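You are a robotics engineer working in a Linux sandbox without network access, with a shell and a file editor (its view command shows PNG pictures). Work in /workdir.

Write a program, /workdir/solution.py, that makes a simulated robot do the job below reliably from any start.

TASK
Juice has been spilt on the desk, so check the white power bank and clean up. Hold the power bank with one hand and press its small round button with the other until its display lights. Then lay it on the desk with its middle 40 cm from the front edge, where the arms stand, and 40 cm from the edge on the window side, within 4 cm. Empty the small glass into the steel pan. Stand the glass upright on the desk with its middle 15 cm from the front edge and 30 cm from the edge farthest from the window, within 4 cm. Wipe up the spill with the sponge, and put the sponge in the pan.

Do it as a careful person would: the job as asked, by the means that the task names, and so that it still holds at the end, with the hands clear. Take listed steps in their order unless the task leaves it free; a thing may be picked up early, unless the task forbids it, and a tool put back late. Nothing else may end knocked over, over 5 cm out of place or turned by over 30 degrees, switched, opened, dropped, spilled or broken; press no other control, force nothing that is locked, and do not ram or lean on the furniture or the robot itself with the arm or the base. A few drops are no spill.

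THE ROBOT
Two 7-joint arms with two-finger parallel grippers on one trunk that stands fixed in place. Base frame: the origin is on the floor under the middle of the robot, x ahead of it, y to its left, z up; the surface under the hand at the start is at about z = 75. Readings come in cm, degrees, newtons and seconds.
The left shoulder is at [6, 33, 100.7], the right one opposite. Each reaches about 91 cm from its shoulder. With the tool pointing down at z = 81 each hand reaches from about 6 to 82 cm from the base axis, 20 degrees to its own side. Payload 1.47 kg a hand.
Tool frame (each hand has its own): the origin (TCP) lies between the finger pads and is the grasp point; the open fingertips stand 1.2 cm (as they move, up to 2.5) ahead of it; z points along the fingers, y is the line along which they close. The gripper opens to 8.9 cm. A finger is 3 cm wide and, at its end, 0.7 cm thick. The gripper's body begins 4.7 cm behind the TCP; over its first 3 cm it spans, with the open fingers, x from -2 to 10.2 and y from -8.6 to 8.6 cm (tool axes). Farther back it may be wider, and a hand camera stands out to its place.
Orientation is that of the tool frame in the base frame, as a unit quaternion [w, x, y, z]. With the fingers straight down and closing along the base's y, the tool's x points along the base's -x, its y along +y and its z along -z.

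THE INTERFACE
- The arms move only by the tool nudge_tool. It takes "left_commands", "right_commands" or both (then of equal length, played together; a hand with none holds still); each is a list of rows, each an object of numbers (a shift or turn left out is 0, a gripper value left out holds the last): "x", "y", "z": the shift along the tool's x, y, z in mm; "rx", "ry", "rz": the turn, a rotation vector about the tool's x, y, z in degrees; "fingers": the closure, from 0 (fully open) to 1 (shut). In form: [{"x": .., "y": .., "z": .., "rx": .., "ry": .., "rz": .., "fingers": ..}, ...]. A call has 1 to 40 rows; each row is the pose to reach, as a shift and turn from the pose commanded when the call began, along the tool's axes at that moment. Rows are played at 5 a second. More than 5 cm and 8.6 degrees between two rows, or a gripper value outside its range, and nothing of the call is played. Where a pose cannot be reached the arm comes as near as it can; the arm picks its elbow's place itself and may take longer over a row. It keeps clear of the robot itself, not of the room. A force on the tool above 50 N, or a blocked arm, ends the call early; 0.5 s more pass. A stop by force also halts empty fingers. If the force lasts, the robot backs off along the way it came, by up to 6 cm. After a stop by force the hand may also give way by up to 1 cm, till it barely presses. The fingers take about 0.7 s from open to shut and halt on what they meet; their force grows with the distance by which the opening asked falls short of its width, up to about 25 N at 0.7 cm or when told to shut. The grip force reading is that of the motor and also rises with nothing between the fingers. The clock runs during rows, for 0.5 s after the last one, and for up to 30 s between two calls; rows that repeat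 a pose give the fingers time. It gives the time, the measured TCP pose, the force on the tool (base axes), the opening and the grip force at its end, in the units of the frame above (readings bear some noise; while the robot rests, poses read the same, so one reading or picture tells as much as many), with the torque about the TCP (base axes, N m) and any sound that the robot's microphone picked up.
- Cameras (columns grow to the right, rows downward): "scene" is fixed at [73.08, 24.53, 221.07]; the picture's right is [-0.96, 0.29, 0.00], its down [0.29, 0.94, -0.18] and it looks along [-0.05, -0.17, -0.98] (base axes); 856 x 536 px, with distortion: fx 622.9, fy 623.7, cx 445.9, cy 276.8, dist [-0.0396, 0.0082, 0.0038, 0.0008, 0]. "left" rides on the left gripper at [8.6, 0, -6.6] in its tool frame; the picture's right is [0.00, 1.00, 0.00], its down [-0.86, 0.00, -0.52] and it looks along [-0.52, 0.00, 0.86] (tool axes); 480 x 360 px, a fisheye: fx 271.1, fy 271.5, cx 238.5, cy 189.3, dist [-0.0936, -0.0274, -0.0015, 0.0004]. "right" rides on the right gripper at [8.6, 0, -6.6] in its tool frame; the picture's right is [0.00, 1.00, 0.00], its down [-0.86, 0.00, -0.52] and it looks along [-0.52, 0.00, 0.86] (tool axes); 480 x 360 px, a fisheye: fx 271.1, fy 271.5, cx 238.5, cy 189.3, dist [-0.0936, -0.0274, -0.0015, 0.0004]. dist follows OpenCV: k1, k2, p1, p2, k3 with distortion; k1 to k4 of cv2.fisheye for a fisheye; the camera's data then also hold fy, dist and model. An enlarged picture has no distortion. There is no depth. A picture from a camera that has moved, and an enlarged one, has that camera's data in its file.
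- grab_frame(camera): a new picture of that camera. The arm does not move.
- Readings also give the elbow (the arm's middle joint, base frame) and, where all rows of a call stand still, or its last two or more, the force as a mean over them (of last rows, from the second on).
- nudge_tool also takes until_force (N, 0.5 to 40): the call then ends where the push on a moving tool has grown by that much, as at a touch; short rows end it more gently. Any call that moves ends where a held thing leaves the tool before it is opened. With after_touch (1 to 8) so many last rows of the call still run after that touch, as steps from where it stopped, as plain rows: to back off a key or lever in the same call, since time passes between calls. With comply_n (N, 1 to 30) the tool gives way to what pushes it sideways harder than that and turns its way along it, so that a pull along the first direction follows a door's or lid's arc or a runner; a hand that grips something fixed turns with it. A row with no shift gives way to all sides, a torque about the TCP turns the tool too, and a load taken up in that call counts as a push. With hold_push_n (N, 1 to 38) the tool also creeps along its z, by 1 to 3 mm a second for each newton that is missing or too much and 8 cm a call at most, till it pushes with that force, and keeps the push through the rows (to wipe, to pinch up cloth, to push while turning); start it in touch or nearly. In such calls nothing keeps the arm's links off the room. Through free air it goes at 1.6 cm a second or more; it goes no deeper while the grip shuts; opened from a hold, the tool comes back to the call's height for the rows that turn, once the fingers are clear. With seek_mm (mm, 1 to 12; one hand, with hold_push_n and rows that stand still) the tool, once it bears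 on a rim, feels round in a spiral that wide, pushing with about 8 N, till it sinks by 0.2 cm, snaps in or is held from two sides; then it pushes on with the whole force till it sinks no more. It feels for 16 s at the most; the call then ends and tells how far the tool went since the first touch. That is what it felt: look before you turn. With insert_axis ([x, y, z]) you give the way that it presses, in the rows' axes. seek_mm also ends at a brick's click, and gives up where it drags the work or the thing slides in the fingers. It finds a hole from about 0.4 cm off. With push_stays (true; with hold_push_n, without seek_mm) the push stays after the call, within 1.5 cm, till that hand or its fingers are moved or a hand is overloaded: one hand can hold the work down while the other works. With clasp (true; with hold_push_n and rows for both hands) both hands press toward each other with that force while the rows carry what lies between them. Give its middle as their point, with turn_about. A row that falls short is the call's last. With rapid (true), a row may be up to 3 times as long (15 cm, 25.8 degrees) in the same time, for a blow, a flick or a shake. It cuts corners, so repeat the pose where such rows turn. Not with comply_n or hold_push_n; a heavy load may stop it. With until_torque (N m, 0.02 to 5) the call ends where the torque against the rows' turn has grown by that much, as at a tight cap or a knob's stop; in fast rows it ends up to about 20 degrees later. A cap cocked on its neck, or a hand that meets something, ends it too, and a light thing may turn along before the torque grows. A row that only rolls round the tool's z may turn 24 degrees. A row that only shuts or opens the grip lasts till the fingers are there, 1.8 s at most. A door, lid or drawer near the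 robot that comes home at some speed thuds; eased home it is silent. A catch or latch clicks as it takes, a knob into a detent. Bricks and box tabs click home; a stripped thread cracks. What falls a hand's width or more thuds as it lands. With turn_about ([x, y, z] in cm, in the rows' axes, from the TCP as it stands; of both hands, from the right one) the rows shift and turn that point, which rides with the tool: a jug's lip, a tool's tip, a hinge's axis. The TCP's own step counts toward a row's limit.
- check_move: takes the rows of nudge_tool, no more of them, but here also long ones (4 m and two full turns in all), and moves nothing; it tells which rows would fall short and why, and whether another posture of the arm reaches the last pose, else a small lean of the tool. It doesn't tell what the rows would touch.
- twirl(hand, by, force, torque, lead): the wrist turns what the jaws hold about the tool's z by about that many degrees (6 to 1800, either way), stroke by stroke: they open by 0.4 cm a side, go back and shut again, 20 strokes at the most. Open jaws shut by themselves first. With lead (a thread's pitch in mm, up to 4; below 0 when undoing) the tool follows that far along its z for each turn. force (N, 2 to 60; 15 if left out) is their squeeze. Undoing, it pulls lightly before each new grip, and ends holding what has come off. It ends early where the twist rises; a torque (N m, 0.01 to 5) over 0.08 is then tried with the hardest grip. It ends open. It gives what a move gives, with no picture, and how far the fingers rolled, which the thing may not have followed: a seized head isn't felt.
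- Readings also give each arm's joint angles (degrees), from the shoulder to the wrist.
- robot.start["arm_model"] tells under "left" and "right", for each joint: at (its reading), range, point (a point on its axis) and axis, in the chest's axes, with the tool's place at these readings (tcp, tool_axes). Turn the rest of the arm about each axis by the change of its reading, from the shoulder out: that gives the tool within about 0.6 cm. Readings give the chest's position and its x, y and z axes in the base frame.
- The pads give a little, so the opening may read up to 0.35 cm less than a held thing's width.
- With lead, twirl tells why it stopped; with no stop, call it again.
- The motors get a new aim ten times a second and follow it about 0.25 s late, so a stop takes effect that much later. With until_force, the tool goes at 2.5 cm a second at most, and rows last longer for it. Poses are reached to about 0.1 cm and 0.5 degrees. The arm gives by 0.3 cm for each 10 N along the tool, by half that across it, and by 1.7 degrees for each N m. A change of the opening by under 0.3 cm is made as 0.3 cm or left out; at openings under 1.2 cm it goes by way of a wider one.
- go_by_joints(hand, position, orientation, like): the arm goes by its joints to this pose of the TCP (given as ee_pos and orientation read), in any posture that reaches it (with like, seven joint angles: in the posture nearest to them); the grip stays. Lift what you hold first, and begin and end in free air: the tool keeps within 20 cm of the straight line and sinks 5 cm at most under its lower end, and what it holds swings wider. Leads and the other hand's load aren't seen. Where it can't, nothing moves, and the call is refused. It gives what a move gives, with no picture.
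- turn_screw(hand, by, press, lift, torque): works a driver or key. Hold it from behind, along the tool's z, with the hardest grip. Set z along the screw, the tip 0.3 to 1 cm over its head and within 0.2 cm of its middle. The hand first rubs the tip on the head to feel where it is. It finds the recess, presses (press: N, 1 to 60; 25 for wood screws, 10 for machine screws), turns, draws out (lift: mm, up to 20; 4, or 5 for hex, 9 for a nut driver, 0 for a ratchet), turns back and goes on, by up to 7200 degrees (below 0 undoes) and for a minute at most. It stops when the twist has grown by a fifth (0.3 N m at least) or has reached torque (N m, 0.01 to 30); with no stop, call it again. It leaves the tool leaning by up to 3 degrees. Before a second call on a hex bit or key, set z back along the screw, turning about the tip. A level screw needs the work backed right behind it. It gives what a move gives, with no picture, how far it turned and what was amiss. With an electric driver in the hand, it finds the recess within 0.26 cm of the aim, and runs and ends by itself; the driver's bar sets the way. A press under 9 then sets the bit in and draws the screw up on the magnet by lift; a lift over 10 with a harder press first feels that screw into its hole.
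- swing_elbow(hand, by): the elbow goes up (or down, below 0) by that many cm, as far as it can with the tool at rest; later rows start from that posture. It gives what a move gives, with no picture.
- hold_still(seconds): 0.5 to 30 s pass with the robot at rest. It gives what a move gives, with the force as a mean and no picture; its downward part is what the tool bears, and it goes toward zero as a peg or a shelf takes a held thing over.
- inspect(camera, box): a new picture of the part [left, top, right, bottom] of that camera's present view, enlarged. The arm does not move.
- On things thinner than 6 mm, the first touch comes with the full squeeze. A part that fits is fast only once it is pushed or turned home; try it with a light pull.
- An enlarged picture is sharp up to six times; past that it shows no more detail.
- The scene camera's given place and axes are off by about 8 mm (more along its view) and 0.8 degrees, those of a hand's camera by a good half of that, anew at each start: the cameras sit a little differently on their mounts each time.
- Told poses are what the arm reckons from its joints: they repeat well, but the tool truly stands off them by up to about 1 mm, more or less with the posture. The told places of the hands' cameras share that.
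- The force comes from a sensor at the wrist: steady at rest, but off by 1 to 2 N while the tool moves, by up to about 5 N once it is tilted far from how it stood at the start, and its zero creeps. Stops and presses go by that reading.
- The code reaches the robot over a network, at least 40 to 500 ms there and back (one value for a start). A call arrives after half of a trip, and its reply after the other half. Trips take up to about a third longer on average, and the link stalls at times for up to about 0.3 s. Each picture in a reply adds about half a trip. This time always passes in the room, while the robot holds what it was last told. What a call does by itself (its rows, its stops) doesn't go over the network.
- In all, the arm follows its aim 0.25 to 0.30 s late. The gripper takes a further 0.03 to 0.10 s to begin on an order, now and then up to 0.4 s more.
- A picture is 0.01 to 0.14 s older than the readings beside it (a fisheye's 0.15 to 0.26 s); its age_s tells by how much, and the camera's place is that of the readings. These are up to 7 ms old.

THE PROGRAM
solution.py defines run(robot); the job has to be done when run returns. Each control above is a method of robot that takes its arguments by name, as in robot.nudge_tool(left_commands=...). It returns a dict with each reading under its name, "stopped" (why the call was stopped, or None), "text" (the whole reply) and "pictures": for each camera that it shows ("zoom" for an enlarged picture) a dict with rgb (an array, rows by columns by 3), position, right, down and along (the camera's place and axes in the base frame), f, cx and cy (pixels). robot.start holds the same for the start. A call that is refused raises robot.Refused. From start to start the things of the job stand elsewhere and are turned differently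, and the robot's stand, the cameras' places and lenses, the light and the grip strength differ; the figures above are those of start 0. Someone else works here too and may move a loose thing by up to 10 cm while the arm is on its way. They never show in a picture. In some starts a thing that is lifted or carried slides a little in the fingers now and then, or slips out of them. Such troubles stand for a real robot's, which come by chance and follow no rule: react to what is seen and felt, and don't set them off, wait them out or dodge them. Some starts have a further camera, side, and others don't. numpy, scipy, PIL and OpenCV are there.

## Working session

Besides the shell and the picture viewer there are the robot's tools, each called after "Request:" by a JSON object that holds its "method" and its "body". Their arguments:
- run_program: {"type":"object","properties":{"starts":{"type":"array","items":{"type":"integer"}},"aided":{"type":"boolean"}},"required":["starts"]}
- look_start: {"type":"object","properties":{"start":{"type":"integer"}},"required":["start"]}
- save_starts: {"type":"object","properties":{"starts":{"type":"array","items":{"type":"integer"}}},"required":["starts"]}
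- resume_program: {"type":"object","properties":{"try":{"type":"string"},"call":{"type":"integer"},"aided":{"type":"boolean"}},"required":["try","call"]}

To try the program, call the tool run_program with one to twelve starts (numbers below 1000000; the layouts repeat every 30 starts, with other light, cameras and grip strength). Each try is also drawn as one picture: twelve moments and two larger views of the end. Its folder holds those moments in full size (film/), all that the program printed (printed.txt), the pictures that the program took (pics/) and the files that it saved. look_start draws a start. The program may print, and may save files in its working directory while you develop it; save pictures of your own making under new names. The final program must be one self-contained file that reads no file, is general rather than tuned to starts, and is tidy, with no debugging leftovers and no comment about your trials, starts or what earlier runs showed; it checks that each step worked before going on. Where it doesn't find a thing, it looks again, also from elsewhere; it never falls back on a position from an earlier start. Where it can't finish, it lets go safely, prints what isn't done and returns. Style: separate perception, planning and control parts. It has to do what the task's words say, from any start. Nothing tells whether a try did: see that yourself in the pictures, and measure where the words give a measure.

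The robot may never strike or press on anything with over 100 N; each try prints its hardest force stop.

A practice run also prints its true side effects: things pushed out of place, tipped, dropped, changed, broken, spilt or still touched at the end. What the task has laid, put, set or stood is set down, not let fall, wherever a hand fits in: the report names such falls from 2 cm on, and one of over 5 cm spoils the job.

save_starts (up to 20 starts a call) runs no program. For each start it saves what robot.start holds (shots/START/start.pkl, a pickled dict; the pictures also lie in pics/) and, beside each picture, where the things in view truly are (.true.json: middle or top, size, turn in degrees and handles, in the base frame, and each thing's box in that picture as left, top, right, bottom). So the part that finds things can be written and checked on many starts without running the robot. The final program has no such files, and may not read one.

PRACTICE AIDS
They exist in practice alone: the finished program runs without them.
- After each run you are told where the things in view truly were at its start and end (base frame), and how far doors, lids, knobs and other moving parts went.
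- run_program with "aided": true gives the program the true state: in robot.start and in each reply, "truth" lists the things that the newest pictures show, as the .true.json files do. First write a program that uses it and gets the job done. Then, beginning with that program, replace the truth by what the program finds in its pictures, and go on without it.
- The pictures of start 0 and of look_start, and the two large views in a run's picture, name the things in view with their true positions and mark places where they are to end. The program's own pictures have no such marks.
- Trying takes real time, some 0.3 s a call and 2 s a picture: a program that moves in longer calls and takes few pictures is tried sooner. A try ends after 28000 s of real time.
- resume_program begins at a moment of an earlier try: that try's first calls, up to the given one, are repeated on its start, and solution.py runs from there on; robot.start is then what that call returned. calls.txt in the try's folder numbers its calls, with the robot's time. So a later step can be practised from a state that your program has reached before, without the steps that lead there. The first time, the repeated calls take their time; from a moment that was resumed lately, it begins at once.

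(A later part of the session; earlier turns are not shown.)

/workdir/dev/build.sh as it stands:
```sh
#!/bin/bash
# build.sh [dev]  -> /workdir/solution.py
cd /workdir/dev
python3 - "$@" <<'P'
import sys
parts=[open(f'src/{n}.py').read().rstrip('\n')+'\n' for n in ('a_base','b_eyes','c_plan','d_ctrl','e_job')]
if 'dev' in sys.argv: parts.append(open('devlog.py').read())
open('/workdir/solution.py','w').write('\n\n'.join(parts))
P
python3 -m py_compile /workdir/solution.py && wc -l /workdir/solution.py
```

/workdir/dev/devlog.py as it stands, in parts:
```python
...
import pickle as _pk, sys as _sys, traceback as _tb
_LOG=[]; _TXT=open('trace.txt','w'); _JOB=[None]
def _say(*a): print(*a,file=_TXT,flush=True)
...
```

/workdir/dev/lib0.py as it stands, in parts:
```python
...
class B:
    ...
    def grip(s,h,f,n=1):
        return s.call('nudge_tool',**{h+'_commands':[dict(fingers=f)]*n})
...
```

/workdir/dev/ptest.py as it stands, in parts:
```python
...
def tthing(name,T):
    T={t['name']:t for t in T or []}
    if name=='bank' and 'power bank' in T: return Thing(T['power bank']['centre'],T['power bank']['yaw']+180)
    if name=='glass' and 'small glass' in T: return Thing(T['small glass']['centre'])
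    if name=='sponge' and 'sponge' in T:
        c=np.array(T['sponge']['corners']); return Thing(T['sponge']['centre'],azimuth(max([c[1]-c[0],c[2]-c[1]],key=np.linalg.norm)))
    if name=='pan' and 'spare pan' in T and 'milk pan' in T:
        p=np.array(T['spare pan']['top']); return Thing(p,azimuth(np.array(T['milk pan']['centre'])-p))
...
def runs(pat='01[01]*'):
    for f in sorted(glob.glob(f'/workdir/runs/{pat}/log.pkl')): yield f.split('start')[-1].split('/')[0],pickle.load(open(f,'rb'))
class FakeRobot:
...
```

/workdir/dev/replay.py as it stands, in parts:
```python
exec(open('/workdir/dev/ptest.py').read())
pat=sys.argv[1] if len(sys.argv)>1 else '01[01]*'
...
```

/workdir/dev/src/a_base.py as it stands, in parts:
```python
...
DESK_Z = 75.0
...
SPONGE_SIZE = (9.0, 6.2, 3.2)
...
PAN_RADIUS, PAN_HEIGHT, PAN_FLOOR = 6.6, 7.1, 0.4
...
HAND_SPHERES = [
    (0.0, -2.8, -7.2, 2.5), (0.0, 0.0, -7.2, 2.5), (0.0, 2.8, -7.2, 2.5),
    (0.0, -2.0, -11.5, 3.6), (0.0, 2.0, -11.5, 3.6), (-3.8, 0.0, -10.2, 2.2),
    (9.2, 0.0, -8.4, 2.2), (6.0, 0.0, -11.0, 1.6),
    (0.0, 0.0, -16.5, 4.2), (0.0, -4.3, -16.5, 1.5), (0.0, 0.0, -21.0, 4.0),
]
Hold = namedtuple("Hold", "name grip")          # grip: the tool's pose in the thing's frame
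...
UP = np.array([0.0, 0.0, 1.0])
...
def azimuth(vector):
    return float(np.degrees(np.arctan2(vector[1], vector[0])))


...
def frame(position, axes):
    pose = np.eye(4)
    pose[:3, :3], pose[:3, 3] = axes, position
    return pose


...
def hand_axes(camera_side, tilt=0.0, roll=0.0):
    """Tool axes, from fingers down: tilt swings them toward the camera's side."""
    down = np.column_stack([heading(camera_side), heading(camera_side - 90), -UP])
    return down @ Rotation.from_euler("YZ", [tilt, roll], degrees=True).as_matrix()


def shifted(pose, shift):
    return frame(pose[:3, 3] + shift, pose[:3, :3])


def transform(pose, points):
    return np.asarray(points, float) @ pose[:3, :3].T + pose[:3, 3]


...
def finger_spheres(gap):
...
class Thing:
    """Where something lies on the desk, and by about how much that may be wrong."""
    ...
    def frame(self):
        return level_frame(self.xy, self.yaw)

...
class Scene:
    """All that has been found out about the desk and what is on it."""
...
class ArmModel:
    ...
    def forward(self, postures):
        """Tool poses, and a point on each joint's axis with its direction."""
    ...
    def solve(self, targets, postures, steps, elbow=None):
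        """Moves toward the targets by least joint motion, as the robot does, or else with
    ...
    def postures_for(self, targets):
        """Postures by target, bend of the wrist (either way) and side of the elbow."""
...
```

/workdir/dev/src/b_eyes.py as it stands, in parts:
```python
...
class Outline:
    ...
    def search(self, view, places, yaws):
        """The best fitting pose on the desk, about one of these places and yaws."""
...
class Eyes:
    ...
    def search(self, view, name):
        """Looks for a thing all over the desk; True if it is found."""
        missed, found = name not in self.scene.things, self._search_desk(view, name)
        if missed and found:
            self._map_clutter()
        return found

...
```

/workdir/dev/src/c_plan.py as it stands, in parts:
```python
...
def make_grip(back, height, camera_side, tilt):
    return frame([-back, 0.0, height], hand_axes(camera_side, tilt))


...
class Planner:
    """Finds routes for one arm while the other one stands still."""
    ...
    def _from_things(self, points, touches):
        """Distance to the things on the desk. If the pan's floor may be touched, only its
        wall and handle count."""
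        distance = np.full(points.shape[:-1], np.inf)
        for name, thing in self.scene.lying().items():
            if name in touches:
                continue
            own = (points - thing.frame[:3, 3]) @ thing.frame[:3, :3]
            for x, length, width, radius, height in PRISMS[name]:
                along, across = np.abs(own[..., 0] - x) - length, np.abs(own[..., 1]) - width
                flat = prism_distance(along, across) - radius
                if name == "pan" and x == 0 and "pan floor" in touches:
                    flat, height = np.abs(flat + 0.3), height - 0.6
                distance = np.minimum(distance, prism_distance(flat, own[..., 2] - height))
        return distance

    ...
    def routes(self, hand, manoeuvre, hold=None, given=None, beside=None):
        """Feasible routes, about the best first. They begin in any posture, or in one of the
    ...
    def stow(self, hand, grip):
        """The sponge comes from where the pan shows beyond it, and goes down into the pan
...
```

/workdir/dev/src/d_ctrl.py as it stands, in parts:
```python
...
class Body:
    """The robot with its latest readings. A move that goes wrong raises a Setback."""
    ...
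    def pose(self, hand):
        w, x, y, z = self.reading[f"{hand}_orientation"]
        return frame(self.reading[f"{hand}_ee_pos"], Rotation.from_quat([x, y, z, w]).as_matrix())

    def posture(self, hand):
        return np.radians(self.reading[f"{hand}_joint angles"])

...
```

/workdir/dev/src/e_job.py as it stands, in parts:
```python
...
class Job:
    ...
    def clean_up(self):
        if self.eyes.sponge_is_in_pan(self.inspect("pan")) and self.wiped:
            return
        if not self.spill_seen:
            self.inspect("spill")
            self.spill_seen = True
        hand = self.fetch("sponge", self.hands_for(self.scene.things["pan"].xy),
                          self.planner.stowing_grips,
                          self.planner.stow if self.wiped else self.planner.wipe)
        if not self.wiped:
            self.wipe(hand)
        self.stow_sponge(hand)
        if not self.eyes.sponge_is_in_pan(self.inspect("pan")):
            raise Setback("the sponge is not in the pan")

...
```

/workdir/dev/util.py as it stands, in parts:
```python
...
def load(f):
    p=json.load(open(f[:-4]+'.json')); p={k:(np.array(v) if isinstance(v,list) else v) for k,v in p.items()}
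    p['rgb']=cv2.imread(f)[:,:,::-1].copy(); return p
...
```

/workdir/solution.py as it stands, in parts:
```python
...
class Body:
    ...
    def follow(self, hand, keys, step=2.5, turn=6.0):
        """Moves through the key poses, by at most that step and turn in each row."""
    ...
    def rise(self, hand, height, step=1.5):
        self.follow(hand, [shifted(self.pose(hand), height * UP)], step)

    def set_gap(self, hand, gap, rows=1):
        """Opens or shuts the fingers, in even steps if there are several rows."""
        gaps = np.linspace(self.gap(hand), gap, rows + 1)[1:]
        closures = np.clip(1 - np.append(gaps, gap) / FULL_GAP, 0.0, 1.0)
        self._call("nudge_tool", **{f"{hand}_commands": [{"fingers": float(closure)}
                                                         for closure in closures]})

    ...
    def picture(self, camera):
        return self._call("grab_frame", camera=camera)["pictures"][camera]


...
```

```bash
cd /workdir/dev; cat > /tmp/t_st.py <<'P'
exec(open('/workdir/dev/ptest.py').read())
import re
for pat in ('012*','013*','014*'):
  for f in sorted(glob.glob(f'/workdir/runs/{pat}/log.pkl')):
    D=pickle.load(open(f,'rb')); s=f.split('/')[-2]
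    es=[e for e in D['log'] if 'stow_sponge' in e['where']]
    if not es: continue
    e=es[-1]; b=Body(FakeRobot(D['start'])); b.reading=e['reading']; sc=Scene(); h=e['cam']
    sc.things={n:Thing(*v) for n,v in e['things'].items()}; sc.held={k:v and Hold(*v) for k,v in e['held'].items()}
    P=Planner(b,sc); g=sc.held[h].grip
    tp=tthing('pan',e['truth']); last=[tthing('pan',x['truth']) for x in D['log'] if x['n']>e['n']]; last=[l for l in last if l]
    r=next(P.routes(h,P.stow(h,g),sc.held[h],[b.posture(h)]),None) if 0 else next(P.routes(h,P.stow(h,g),sc.held[h]),None)
    tr=[l for l in open(f.replace('log.pkl','trace.txt')) if l.split()[0]==str(e['n']+2)][0]
    z=float(re.search(r'\[(.*?)\]',tr).group(1).split(',')[2])
    tilt=lambda R: np.degrees(np.arccos(-R[2,2]))
    print(s,h[0],'dist %.1f'%np.linalg.norm(sc.things['pan'].xy-b.models[h].shoulder[:2]),'grip %.0f hand %.0f'%(tilt(g),tilt(b.pose(h))),'left',r and r.note,'z',z,'stop' if 'stopped' in tr else '    ','err',tp and sc.things['pan'].xy-tp.xy,'shift',tp and last and last[-1].xy-tp.xy)
m=b.models['left']
for a in (10,15,20,25,30,35,40,45,50,60):
    q=np.zeros(7); q[3]=np.radians(a); p=m.forward(q); print(a, np.linalg.norm(p[1][0,5]-m.shoulder).round(2),end='; ')
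print(np.degrees(m.limits).round(0)); print(m.points, m.tcp)
P
python3 /tmp/t_st.py
```

```text
012_start5 l dist 83.0 grip 35 hand 35 left 1.6 z 79.54      err [0.12 0.1 ] shift [-0.4  0.2]
012_start6 l dist 80.7 grip 18 hand 28 left 1.6 z 79.54      err [-0.01 -0.1 ] shift [-0.2 -0.1]
012_start7 l dist 78.0 grip 18 hand 18 left 0.8 z 79.51      err [0.19 0.06] shift [0. 0.]
013_start10 l dist 73.5 grip 18 hand 18 left 0.8 z 79.49      err [ 0.01 -0.09] shift [0. 0.]
013_start11 r dist 66.9 grip 0 hand 0 left 0.8 z 79.6      err [0.19 0.09] shift [0. 0.]
013_start14 l dist 76.9 grip 18 hand 18 left 0.8 z 79.54      err [ 0.07 -0.12] shift [0. 0.]
013_start15 l dist 82.5 grip 35 hand 35 left 1.6 z 79.52      err [ 0.18 -0.16] shift [-0.3  0. ]
013_start19 l dist 70.4 grip 0 hand 0 left 0.8 z 79.61      err [ 0.15 -0.09] shift [0. 0.]
013_start20 l dist 57.9 grip 0 hand 0 left 0.8 z 79.54      err [-0.27  0.22] shift [0. 0.]
013_start22 l dist 65.0 grip 0 hand 0 left 0.8 z 79.63      err [-0.04  0.  ] shift [0. 0.]
013_start25 l dist 75.0 grip 18 hand 18 left 0.8 z 79.61      err [-0.05 -0.1 ] shift [0. 0.]
013_start8 l dist 59.3 grip 0 hand 0 left 0.8 z 79.55      err [0.09 0.01] shift [0. 0.]
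013_start9 l dist 75.8 grip 18 hand 18 left 1.6 z 79.54      err [-0.03  0.13] shift [0. 0.]
014_start26 l dist 80.8 grip 18 hand 28 left 1.6 z 79.5      err [-0.04  0.01] shift [-0.1  0.1]
014_start29 l dist 80.0 grip 35 hand 23 left 1.6 z 79.73      err [-0.02 -0.06] shift [0. 0.]
014_start30 l dist 61.9 grip 0 hand 0 left 0.8 z 79.6      err [ 0.1  -0.09] shift [0. 0.]
014_start31 l dist 71.0 grip 0 hand 10 left 0.8 z 79.53      err [-0.04 -0.08] shift [0. 0.]
014_start32 l dist 65.0 grip 0 hand 0 left 0.8 z 79.56      err [ 0.07 -0.05] shift [0. 0.]
014_start33 l dist 87.9 grip 50 hand 50 left 2.8 z 80.79 stop err [ 0.15 -0.09] shift [-0.8  0.2]
014_start34 l dist 86.0 grip 35 hand 45 left 2.8 z 80.49 stop err [ 0.1  -0.21] shift [-0.6  0. ]
014_start42 r dist 78.2 grip 18 hand 18 left 0.8 z 79.47      err [0.15 0.12] shift [0. 0.]
014_start43 l dist 58.2 grip 0 hand 0 left 0.8 z 79.58      err [-0.04 -0.11] shift [0. 0.]
014_start48 l dist 79.5 grip 18 hand 28 left 1.6 z 79.52      err [ 0.1  -0.15] shift [0.  0.1]
014_start50 l dist 58.2 grip 0 hand 0 left 0.8 z 79.53      err [0.1  0.25] shift [0. 0.]
014_start54 l dist 79.5 grip 18 hand 28 left 1.6 z 79.47      err [-0.06  0.  ] shift [-0.1  0. ]
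10 64.47; 15 64.72; 20 64.85; 25 64.87; 30 64.75; 35 64.52; 40 64.16; 45 63.68; 50 63.09; 60 61.53; [[-175.  175.]
 [-116.  118.]
 [-175.  175.]
 [  22.  181.]
 [-175.  175.]
 [ -95.  178.]
 [-175.  175.]]
[[  6.01  32.98 100.69]
 [  6.01  32.98 100.69]
 [  0.45  43.69 127.39]
 [  4.3   40.72 129.38]
 [ 30.48  19.79 139.83]
 [ 30.48  19.79 139.83]
 [ 36.24  14.83 130.13]] [ 36.25  14.83 115.15]
```

```bash
cd /workdir/dev; cat > /tmp/t_st2.py <<'P'
exec(open('/workdir/dev/ptest.py').read())
D=pickle.load(open('/workdir/runs/014_start33/log.pkl','rb'))
b=Body(FakeRobot(D['start'])); sc=Scene(); P=Planner(b,sc); m=b.models['left']
sc.things['pan']=Thing([0,0],0)
def inside(grip,pitch,short,left):
    own_side, middle = azimuth(grip[:3, 1]) + 90, SPONGE_SIZE[2] / 2 * UP
    axes = hand_axes(0, pitch) @ hand_axes(own_side).T
    centre = np.array([-short,0, DESK_Z + PAN_FLOOR + left]) + middle
    return frame(centre - axes @ middle, axes) @ grip
def room(pose,gap):
    out=[]
    for S,need in ((HAND_SPHERES,.45),(finger_spheres(gap),.3)):
        S=np.array(S); out.append((P._from_things(transform(pose,S[:,:3]),('pan floor',))-S[:,3]-need).min())
    return out
def least(grip,pitch,short,gap=6.8):
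    for left in np.arange(0.2,5,0.1):
        if min(room(inside(grip,pitch,short,left),gap))>0: return left
def reach(pose):
    # farthest pan distance with the elbow >= 33 deg at the pose and 9 cm above
    w=transform(pose,[-7.6*0,0,-24.7]); res=[]
    for d in np.arange(96,60,-0.5):
        T=np.array([shifted(pose,[6+d,33,0]),shifted(pose,[6+d,33,DESK_Z+PAN_HEIGHT+3.4+3.3-pose[2,3]])])
        q=m.postures_for(T)[:,:,0].reshape(-1,7); t=T.repeat(2,0); q,miss=m.solve(t,q,3)
        ok=((miss<.25)&(np.degrees(q[:,3])>33)).reshape(2,2).all(0).any()
        if ok: return d
print('tilt back h  left(6.8) left(6.5) hand/fing room   reach')
for tilt in (18,26,34,38,42,46,50,56):
    for back in (-0.5,0.4,1.0,1.6):
        g=make_grip(back,3.3,0,tilt); l=least(g,0,0); p=inside(g,0,0,l)
        print(tilt,back,'%.1f %.1f'%(l,least(g,0,0,6.4)),np.round(room(p,6.8),1),reach(p))
P
python3 /tmp/t_st2.py
```

```text
tilt back h  left(6.8) left(6.5) hand/fing room   reach
18 -0.5 0.2 0.2 [2.4 0.3] 78.0
18 0.4 0.2 0.2 [2.1 0.3] 79.0
18 1.0 0.2 0.2 [1.9 0.2] 79.5
18 1.6 0.2 0.2 [1.7 0.1] 80.0
26 -0.5 0.2 0.2 [1.8 0.1] 81.0
26 0.4 0.3 0.3 [1.5 0.1] 82.0
26 1.0 0.3 0.3 [1.3 0.1] 82.5
26 1.6 1.0 0.4 [1.8 0. ] 83.5
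34 -0.5 0.5 0.5 [1.3 0. ] 84.0
34 0.4 0.6 0.6 [1.1 0.1] 84.5
34 1.0 0.6 0.7 [0.9 0.1] 85.5
34 1.6 1.5 1.2 [1.7 0. ] 86.0
38 -0.5 0.7 0.7 [1. 0.] 84.5
38 0.4 0.8 0.8 [0.9 0.1] 85.5
38 1.0 1.0 0.8 [1. 0.] 86.5
38 1.6 1.8 1.5 [1.7 0.1] 87.0
42 -0.5 0.9 0.9 [0.8 0. ] 85.5
42 0.4 0.9 1.0 [0.6 0. ] 86.5
42 1.0 1.4 1.0 [1. 0.] 87.0
42 1.6 2.0 1.8 [1.6 0.1] 88.0
46 -0.5 1.2 1.2 [0.6 0.1] 86.5
46 0.4 1.1 1.2 [0.4 0. ] 87.0
46 1.0 1.7 1.2 [1. 0.] 88.0
46 1.6 2.2 2.0 [1.5 0.1] 88.5
50 -0.5 1.4 1.4 [0.4 0.1] 87.0
50 0.4 1.3 1.4 [0.2 0. ] 87.5
50 1.0 2.0 1.5 [0.9 0. ] 88.5
50 1.6 2.4 2.2 [1.3 0.1] 89.0
56 -0.5 1.7 1.8 [0. 0.] 87.5
56 0.4 1.8 1.8 [0.1 0.1] 88.0
56 1.0 2.3 2.0 [0.6 0. ] 89.0
56 1.6 2.7 2.6 [1.1 0.1] 89.5
```

```bash
cd /workdir/dev; cat > /tmp/t_st3.py <<'P'
exec(open('/workdir/dev/ptest.py').read())
import re
out=[]
for pat in ('010*','011*','012*','013*','014*'):
  for f in sorted(glob.glob(f'/workdir/runs/{pat}/log.pkl')):
    D=pickle.load(open(f,'rb')); s=f.split('/')[-2]
    es=[e for e in D['log'] if 'stow_sponge' in e['where']]
    if not es: continue
    e=es[-1]; b=Body(FakeRobot(D['start'])); b.reading=e['reading']; sc=Scene(); h=e['cam']
    tp=tthing('pan',e['truth']); last=[tthing('pan',x['truth']) for x in D['log'] if x['n']>e['n']]; last=[l for l in last if l]
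    if not tp or not last: continue
    sc.things={'pan':tp}; P=Planner(b,sc)
    L={int(l.split()[0]):l for l in open(f.replace('log.pkl','trace.txt')) if l.split()[0].isdigit()}
    def rd(n):
        v=re.findall(r'\[(.*?)\]',L[n]); return np.array(eval(v[0])),np.array(eval(v[1]))
    p0,F0=rd(e['n']+1); p1,F1=rd(e['n']+2); p2,F2=rd(e['n']+3); p3,F3=rd(e['n']+4); p4,F4=rd(e['n']+5)
    R=b.pose(h)[:3,:3]
    def room(p,gap):
        S=np.array(finger_spheres(gap)); d=P._from_things(transform(frame(p,R),S[:,:3]),('pan floor',))-S[:,3]; return d.min(),d.argmin()%7
    own=R.T@(np.append(tp.xy,p1[2])-p1)
    out.append((room(p1,6.8)[0],'%-12s tilt %2.0f back %.1f z %.2f | room4.4 %.2f/%d dF %s | room6.8 %.2f/%d dF %s | room8 %.2f/%d dF %s| shift %.2f'%(s,np.degrees(np.arccos(-R[2,2])),np.linalg.norm(tp.xy-p1[:2]),p1[2],*room(p1,4.4),(F1-F3).round(1),*room(p1,6.8),(F2-F3).round(1),*room(p4,8),(F4-F3).round(1),np.linalg.norm(last[-1].xy-tp.xy))))
for _,l in sorted(out): print(l)
P
python3 /tmp/t_st3.py
```

```text
014_start33  tilt 50 back 1.4 z 80.79 | room4.4 0.79/5 dF [ 0.4 -0.6  0.7] | room6.8 0.16/4 dF [ 1.7 -1.1  2.8] | room8 0.38/2 dF [ 0.1 -0.4 -0.1]| shift 0.82
014_start34  tilt 45 back 1.1 z 80.49 | room4.4 0.79/5 dF [ 0.  -0.1  0.2] | room6.8 0.26/4 dF [ 1.7 -0.4  3.1] | room8 0.34/2 dF [-0.1  0.1  0.2]| shift 0.60
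013_start15  tilt 35 back 0.8 z 79.52 | room4.4 0.47/5 dF [-0.1  0.4  1.3] | room6.8 0.31/4 dF [ 1.  -0.6  6. ] | room8 0.45/4 dF [ 0.1 -0.3  0.3]| shift 0.30
012_start5   tilt 35 back 0.9 z 79.54 | room4.4 0.51/5 dF [ 0.2 -0.9  1.3] | room6.8 0.31/4 dF [ 1.4 -1.   5.8] | room8 0.47/4 dF [0.5 0.1 0.3]| shift 0.45
012_start6   tilt 28 back 0.7 z 79.54 | room4.4 0.88/5 dF [ 0.7 -0.2  1.1] | room6.8 0.52/4 dF [2.2 0.6 1.4] | room8 0.65/4 dF [-0.3  0.  -0.3]| shift 0.22
014_start54  tilt 28 back 0.7 z 79.47 | room4.4 0.85/5 dF [ 0.9 -0.2  1.2] | room6.8 0.58/4 dF [ 1.8 -1.1  3.5] | room8 0.60/4 dF [ 0.3 -0.4 -0.1]| shift 0.10
014_start26  tilt 28 back 0.6 z 79.50 | room4.4 0.93/5 dF [ 0.9 -0.5  1.5] | room6.8 0.65/4 dF [ 0.4 -0.6  2.5] | room8 0.63/4 dF [0. 0. 0.]| shift 0.14
014_start48  tilt 28 back 0.5 z 79.52 | room4.4 0.97/5 dF [ 0.7 -0.3  1.5] | room6.8 0.67/4 dF [ 0.  -1.3  1.3] | room8 0.66/4 dF [-0.1  0.   0.1]| shift 0.10
014_start29  tilt 23 back 0.6 z 79.73 | room4.4 1.29/5 dF [-1.2  0.2  1.4] | room6.8 0.75/4 dF [-0.1  0.   0. ] | room8 0.71/2 dF [0.  0.1 0.1]| shift 0.00
012_start7   tilt 18 back 0.3 z 79.51 | room4.4 1.29/5 dF [-0.4  0.3  0.8] | room6.8 0.79/4 dF [0.  0.6 0.2] | room8 0.80/2 dF [-0.1  0.7 -0.2]| shift 0.00
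013_start9   tilt 18 back 0.5 z 79.54 | room4.4 1.32/5 dF [-0.2 -0.6  0.2] | room6.8 0.80/4 dF [-0.2 -0.4  0.3] | room8 0.75/2 dF [-0.2  0.   0. ]| shift 0.00
013_start25  tilt 18 back 0.4 z 79.61 | room4.4 1.39/5 dF [ 0.9 -0.1  0.3] | room6.8 0.83/4 dF [ 0.3 -0.4 -0.2] | room8 0.82/2 dF [ 0.1 -0.1  0.1]| shift 0.00
014_start50  tilt  0 back 0.3 z 79.53 | room4.4 1.51/5 dF [0.  0.5 0.7] | room6.8 0.83/4 dF [0.1 0.2 0.1] | room8 0.71/2 dF [0.1 0.1 0. ]| shift 0.00
013_start10  tilt 18 back 0.4 z 79.49 | room4.4 1.34/5 dF [-0.3 -0.3  1. ] | room6.8 0.84/4 dF [-0.2 -0.1  0.4] | room8 0.78/2 dF [0.  0.  0.1]| shift 0.00
014_start31  tilt 10 back 0.3 z 79.53 | room4.4 1.50/5 dF [0.4 0.  2. ] | room6.8 0.88/4 dF [0.2 0.1 0.3] | room8 0.76/2 dF [0.  0.1 0. ]| shift 0.00
013_start14  tilt 18 back 0.3 z 79.54 | room4.4 1.40/5 dF [-0.1 -0.1  0.7] | room6.8 0.90/4 dF [-0.2  0.   0.2] | room8 0.85/2 dF [0.  0.1 0. ]| shift 0.00
014_start42  tilt 18 back 0.2 z 79.47 | room4.4 1.37/5 dF [0.6 0.2 0.4] | room6.8 0.91/4 dF [0.4 0.6 0.4] | room8 0.85/2 dF [0.2 0.2 0.3]| shift 0.00
014_start43  tilt  0 back 0.2 z 79.58 | room4.4 1.62/5 dF [-0.5 -0.5  1.2] | room6.8 0.94/4 dF [-0.5 -0.5  0.5] | room8 0.82/2 dF [-0.2 -0.2  0.4]| shift 0.00
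013_start8   tilt  0 back 0.1 z 79.55 | room4.4 1.63/5 dF [-0.2 -0.4  1.3] | room6.8 0.99/4 dF [ 0.4  0.1 -0.1] | room8 0.87/3 dF [ 0.2 -0.2  0.1]| shift 0.00
013_start20  tilt  0 back 0.3 z 79.54 | room4.4 1.68/5 dF [ 0.  -0.6  1.1] | room6.8 1.04/4 dF [-0.2 -0.1  0.3] | room8 0.86/2 dF [-0.1 -0.1  0.2]| shift 0.00
014_start32  tilt  0 back 0.1 z 79.56 | room4.4 1.70/5 dF [0.1 0.2 1.7] | room6.8 1.04/4 dF [0.3 0.1 0.4] | room8 0.94/3 dF [ 0.1 -0.1  0. ]| shift 0.00
013_start22  tilt  0 back 0.1 z 79.63 | room4.4 1.72/5 dF [-0.3 -0.3  0.9] | room6.8 1.05/4 dF [-0.3 -0.2  0.7] | room8 0.95/2 dF [0.  0.  0.1]| shift 0.00
014_start30  tilt  0 back 0.1 z 79.60 | room4.4 1.73/5 dF [0.  0.3 1.3] | room6.8 1.08/4 dF [0.5 0.  0.5] | room8 0.96/3 dF [0.3 0.1 0.3]| shift 0.00
013_start19  tilt  0 back 0.2 z 79.61 | room4.4 1.74/5 dF [ 0.1 -0.1  0. ] | room6.8 1.08/4 dF [-0.4  0.2  0.1] | room8 0.92/3 dF [0.  0.1 0.3]| shift 0.00
013_start11  tilt  0 back 0.2 z 79.60 | room4.4 1.73/5 dF [0.1 0.1 0.2] | room6.8 1.08/4 dF [ 0.2 -0.1  0.1] | room8 0.96/3 dF [ 0.1  0.  -0.1]| shift 0.00
```

```bash
cd /workdir/dev; cp ../solution.py /workdir/dev/solution_run015.py; cat > mk.sh <<'E'
#!/bin/bash
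# mk.sh snippet.py : library + experiment
cd /workdir/dev; ./build.sh >/dev/null; cat $1 >> /workdir/solution.py
E
chmod +x mk.sh; cat > /tmp/x1.py <<'P'

def run(robot):
    b=Body(robot); h='left'
    def say(t): print(t,b.reading[h+'_ee_pos'],b.reading[h+'_ft_force'],b.reading[h+'_finger_gap'],b.reading[h+'_grasp_force'],'heard' in b.reading['text'] and b.reading['text'][b.reading['text'].index('heard'):][:50])
    say('start'); p=b.pose(h)
    b.follow(h,[shifted(p,(81.8-p[2,3])*UP)],0.3); say('down')
    b.set_gap(h,5.6,rows=4); say('5.6'); b.picture(h)
    for g in (5.9,6.2,6.5,6.8):
        b.set_gap(h,g,rows=3); say(g); b.picture(h)
    b.rise(h,9,0.5); say('up'); b.picture(h)
P
./mk.sh /tmp/x1.py; grep -n "^11[5-8] " ../runs/014_start33/calls.txt
```

```text
115:115 288.6 s nudge_tool
116:116 289.3 s grab_frame
117:117 291.4 s nudge_tool
118:118 299.6 s nudge_tool
```

Request:
{"method": "resume_program", "body": {"try": "014_start33", "call": 117, "aided": true}}

```text
start 33: the program ran to its end; ended at 318 s after 13 calls; force stops 0; side effects: sponge was let fall 3 cm into its place; picture: runs/016_start33/film.png
truly, at the start (base frame, cm): power bank middle [46.0, -39.6, 76.2], turned 178.0 degrees; power bank button middle [51.7, -41.2, 77.5], slid to -0.0 (shut 0.0, open 0.1); repair desk top [82.2, 0.0, 75.0], turned -90.0 degrees; small glass middle [44.9, 31.0, 78.6], turned -178.0 degrees; milk pan middle [95.6, 11.7, 79.9], turned 42.0 degrees; sponge middle [65.1, -4.6, 76.6]; spare pan top [89.8, 7.0, 75.5], turned 42.0 degrees
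truly, at the end (base frame, cm): power bank middle [79.2, -20.7, 76.2], turned -134.0 degrees; power bank button middle [84.2, -17.7, 77.5], slid to -0.0 (shut 0.0, open 0.1); repair desk top [82.2, 0.0, 75.0], turned -90.0 degrees; small glass middle [54.7, 29.8, 78.6], turned -164.0 degrees; milk pan middle [95.6, 11.7, 79.9], turned 42.0 degrees; sponge middle [89.3, 7.0, 77.1]; spare pan top [89.8, 6.9, 75.5], turned 42.0 degrees; cook lever middle [109.8, -8.4, 82.8], slid to -0.0 (shut 0.0, open 1.2); lid latch middle [101.3, -20.9, 92.2], turned to -0.0 degrees (shut 0.0, open 60.0); rice cooker lid middle [114.5, -20.0, 94.7], turned to -0.0 degrees (shut 0.0, open 93.0); rice cooker middle [114.9, -20.8, 84.3], turned -86.0 degrees; click pen middle [82.2, 43.0, 75.8], turned -104.0 degrees; hob plug middle [113.3, 39.0, 82.5], turned -48.0 degrees; appliance lead middle [125.6, 15.1, 111.0]; lead connector middle [120.5, 28.0, 110.9], turned -87.0 degrees; induction hob middle [105.0, 46.5, 78.5], turned 92.0 degrees
truly, parts that move: power bank button slides from 0 (shut) to 1 (open) mm: -0 at the start, -0 to 0.6 on the way, -0 at the end; lid latch turns from 0 (shut) to 60 (open) degrees: -0 at the start, -0 to -0 on the way, -0 at the end; cook lever slides from 0 (shut) to 12 (open) mm: -0 at the start, -0 to -0 on the way, -0 at the end; rice cooker lid turns from 0 (shut) to 93 (open) degrees: -0 at the start, -0 to -0 on the way, -0 at the end
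start [88.46, 7.4, 88.83] [-1.9, 1.2, -1.4] 4.41 5.1 False
down [88.44, 7.39, 81.77] [-2.0, 1.2, -1.6] 4.41 5.7 False
5.6 [88.43, 7.4, 81.77] [-1.8, 1.3, -1.3] 5.64 3.0 False
5.9 [88.43, 7.39, 81.76] [-1.8, 1.3, -1.7] 6.0 1.9 False
6.2 [88.43, 7.39, 81.76] [-1.9, 1.3, -1.5] 6.09 1.2 False
6.5 [88.43, 7.4, 81.76] [-1.8, 1.3, -1.5] 6.48 0.0 False
6.8 [88.43, 7.39, 81.76] [-1.7, 1.3, -1.6] 6.81 0.1 False
up [88.41, 7.41, 90.78] [-1.6, 1.1, -1.8] 6.81 0.0 False
```

```bash
cd /workdir; cat > dev/tilepics.py <<'P'
import cv2,glob,numpy as np,os,sys
ps=[p for p in sorted(glob.glob(sys.argv[1]+'/pics/*.png'))][-int(sys.argv[2]):]
ims=[]
for p in ps:
    im=cv2.imread(p); im=(255*(im/255.)**0.7).astype(np.uint8); im=cv2.resize(im,(480,360)); cv2.putText(im,os.path.basename(p),(4,16),0,0.5,(0,255,0),1); ims.append(im)
while len(ims)%3: ims.append(ims[0]*0)
cv2.imwrite('/tmp/a.png',np.vstack([np.hstack(ims[i:i+3]) for i in range(0,len(ims),3)]))
P
python3 dev/tilepics.py runs/016_start33 6
```

```text
(no output)
```

View /tmp/a.png

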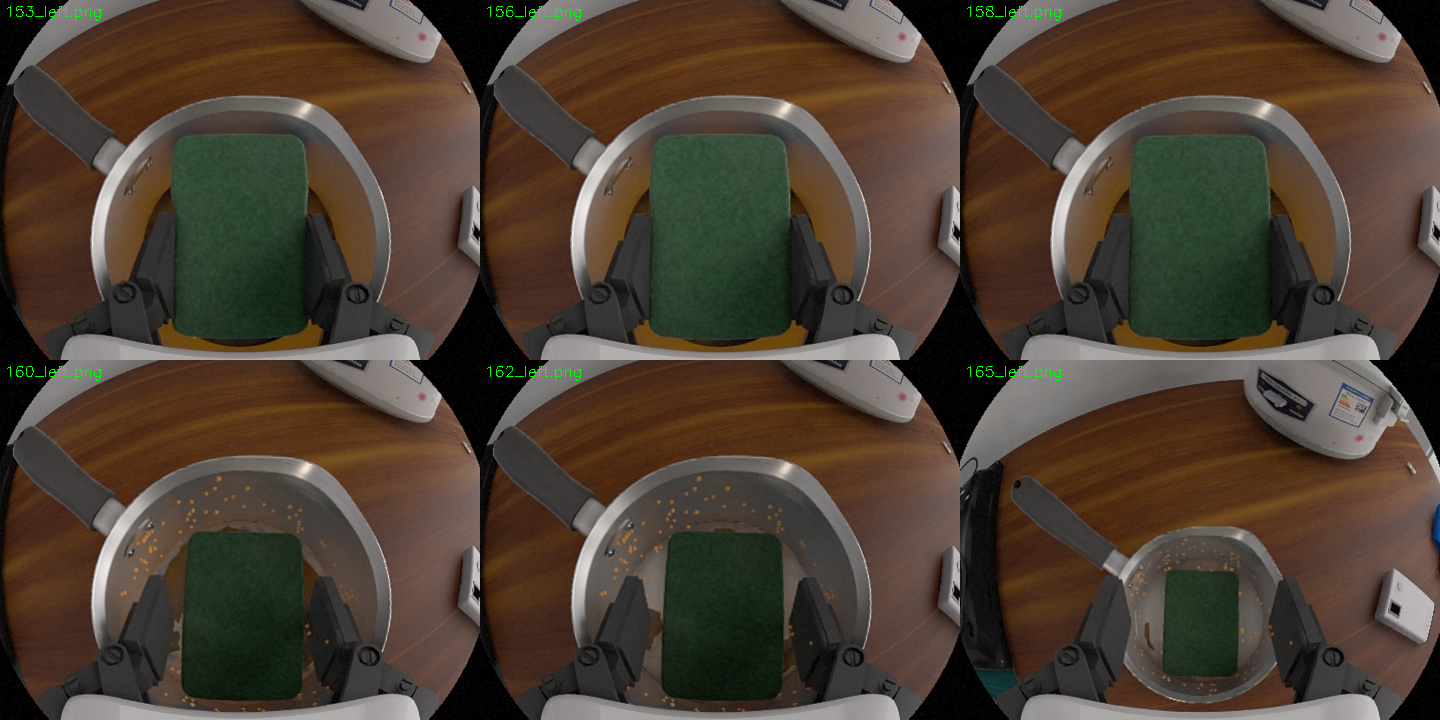

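```bash
cd /workdir/dev; cat > /tmp/t_st4.py <<'P'
exec(open('/workdir/dev/ptest.py').read())
D=pickle.load(open('/workdir/runs/014_start33/log.pkl','rb'))
b=Body(FakeRobot(D['start'])); sc=Scene(); P=Planner(b,sc); m=b.models['left']
sc.things['pan']=Thing([0,0],0)
def room(pose,gap):
    out=[]
    for S,need in ((HAND_SPHERES,.45),(finger_spheres(gap),.82)):
        S=np.array(S); out.append((P._from_things(transform(pose,S[:,:3]),('pan floor',))-S[:,3]-need).min())
    return min(out)
def hmin(u,th,gap=6.5):
    for h in np.arange(3.5,10,0.1):
        if room(frame([-u,0,75+h],hand_axes(0,th)),gap)>0: return h
def reach(th,z):
    ds=np.arange(92,70,-0.25)
    T=np.array([frame([6+d,33,z],hand_axes(0,th)) for d in ds])
    q=m.postures_for(T)[:,:,0].reshape(-1,7); q,miss=m.solve(T.repeat(2,0),q,3)
    ok=((miss<.25)&(np.degrees(q[:,3])>31)).reshape(-1,2).any(1); return ds[ok.argmax()]
us=(-2,-1,-0.5,0,0.5,1,1.5,2,2.5,3,3.5)
print('th  reach(lo,hi)  hmin for u=',us)
for th in (0,10,18,26,30,34,38,42,46,50,56):
    print('%2d %.2f %.2f'%(th,reach(th,81),reach(th,87.5)),' '.join('%5.1f'%hmin(u,th) for u in us))
P
python3 /tmp/t_st4.py
```

```text
th  reach(lo,hi)  hmin for u= (-2, -1, -0.5, 0, 0.5, 1, 1.5, 2, 2.5, 3, 3.5)
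 0 72.00 71.25   4.7   4.0   3.9   3.9   3.9   4.0   4.0   4.7   6.7   8.4   8.9
10 76.25 75.50   4.1   4.0   4.0   4.0   4.1   4.1   4.7   5.1   6.9   7.4   8.9
18 79.50 79.00   4.2   4.1   4.2   4.2   4.3   4.5   5.1   5.5   7.1   7.5   8.7
26 82.25 82.00   4.4   4.4   4.4   4.5   4.5   5.1   5.5   5.8   7.3   7.7   7.9
30 83.50 83.25   4.5   4.5   4.6   4.6   4.7   5.3   5.7   6.0   7.3   7.7   8.0
34 84.50 84.75   4.7   4.7   4.8   4.8   5.0   5.5   5.9   6.1   7.4   7.8   8.0
38 85.50 85.75   4.8   4.9   5.0   5.0   5.3   5.7   6.0   6.3   7.5   7.8   8.1
42 86.50 86.75   5.0   5.1   5.2   5.2   5.6   5.9   6.2   6.4   7.5   7.9   8.1
46 87.25 87.50   5.3   5.4   5.4   5.4   5.8   6.1   6.4   6.6   7.6   8.0   8.2
50 87.75 88.25   5.5   5.6   5.6   5.6   6.0   6.3   6.6   6.8   7.6   8.0   8.3
56 88.25 89.00   5.9   6.0   6.0   6.0   6.3   6.6   6.9   7.0   7.7   8.1   8.3
```

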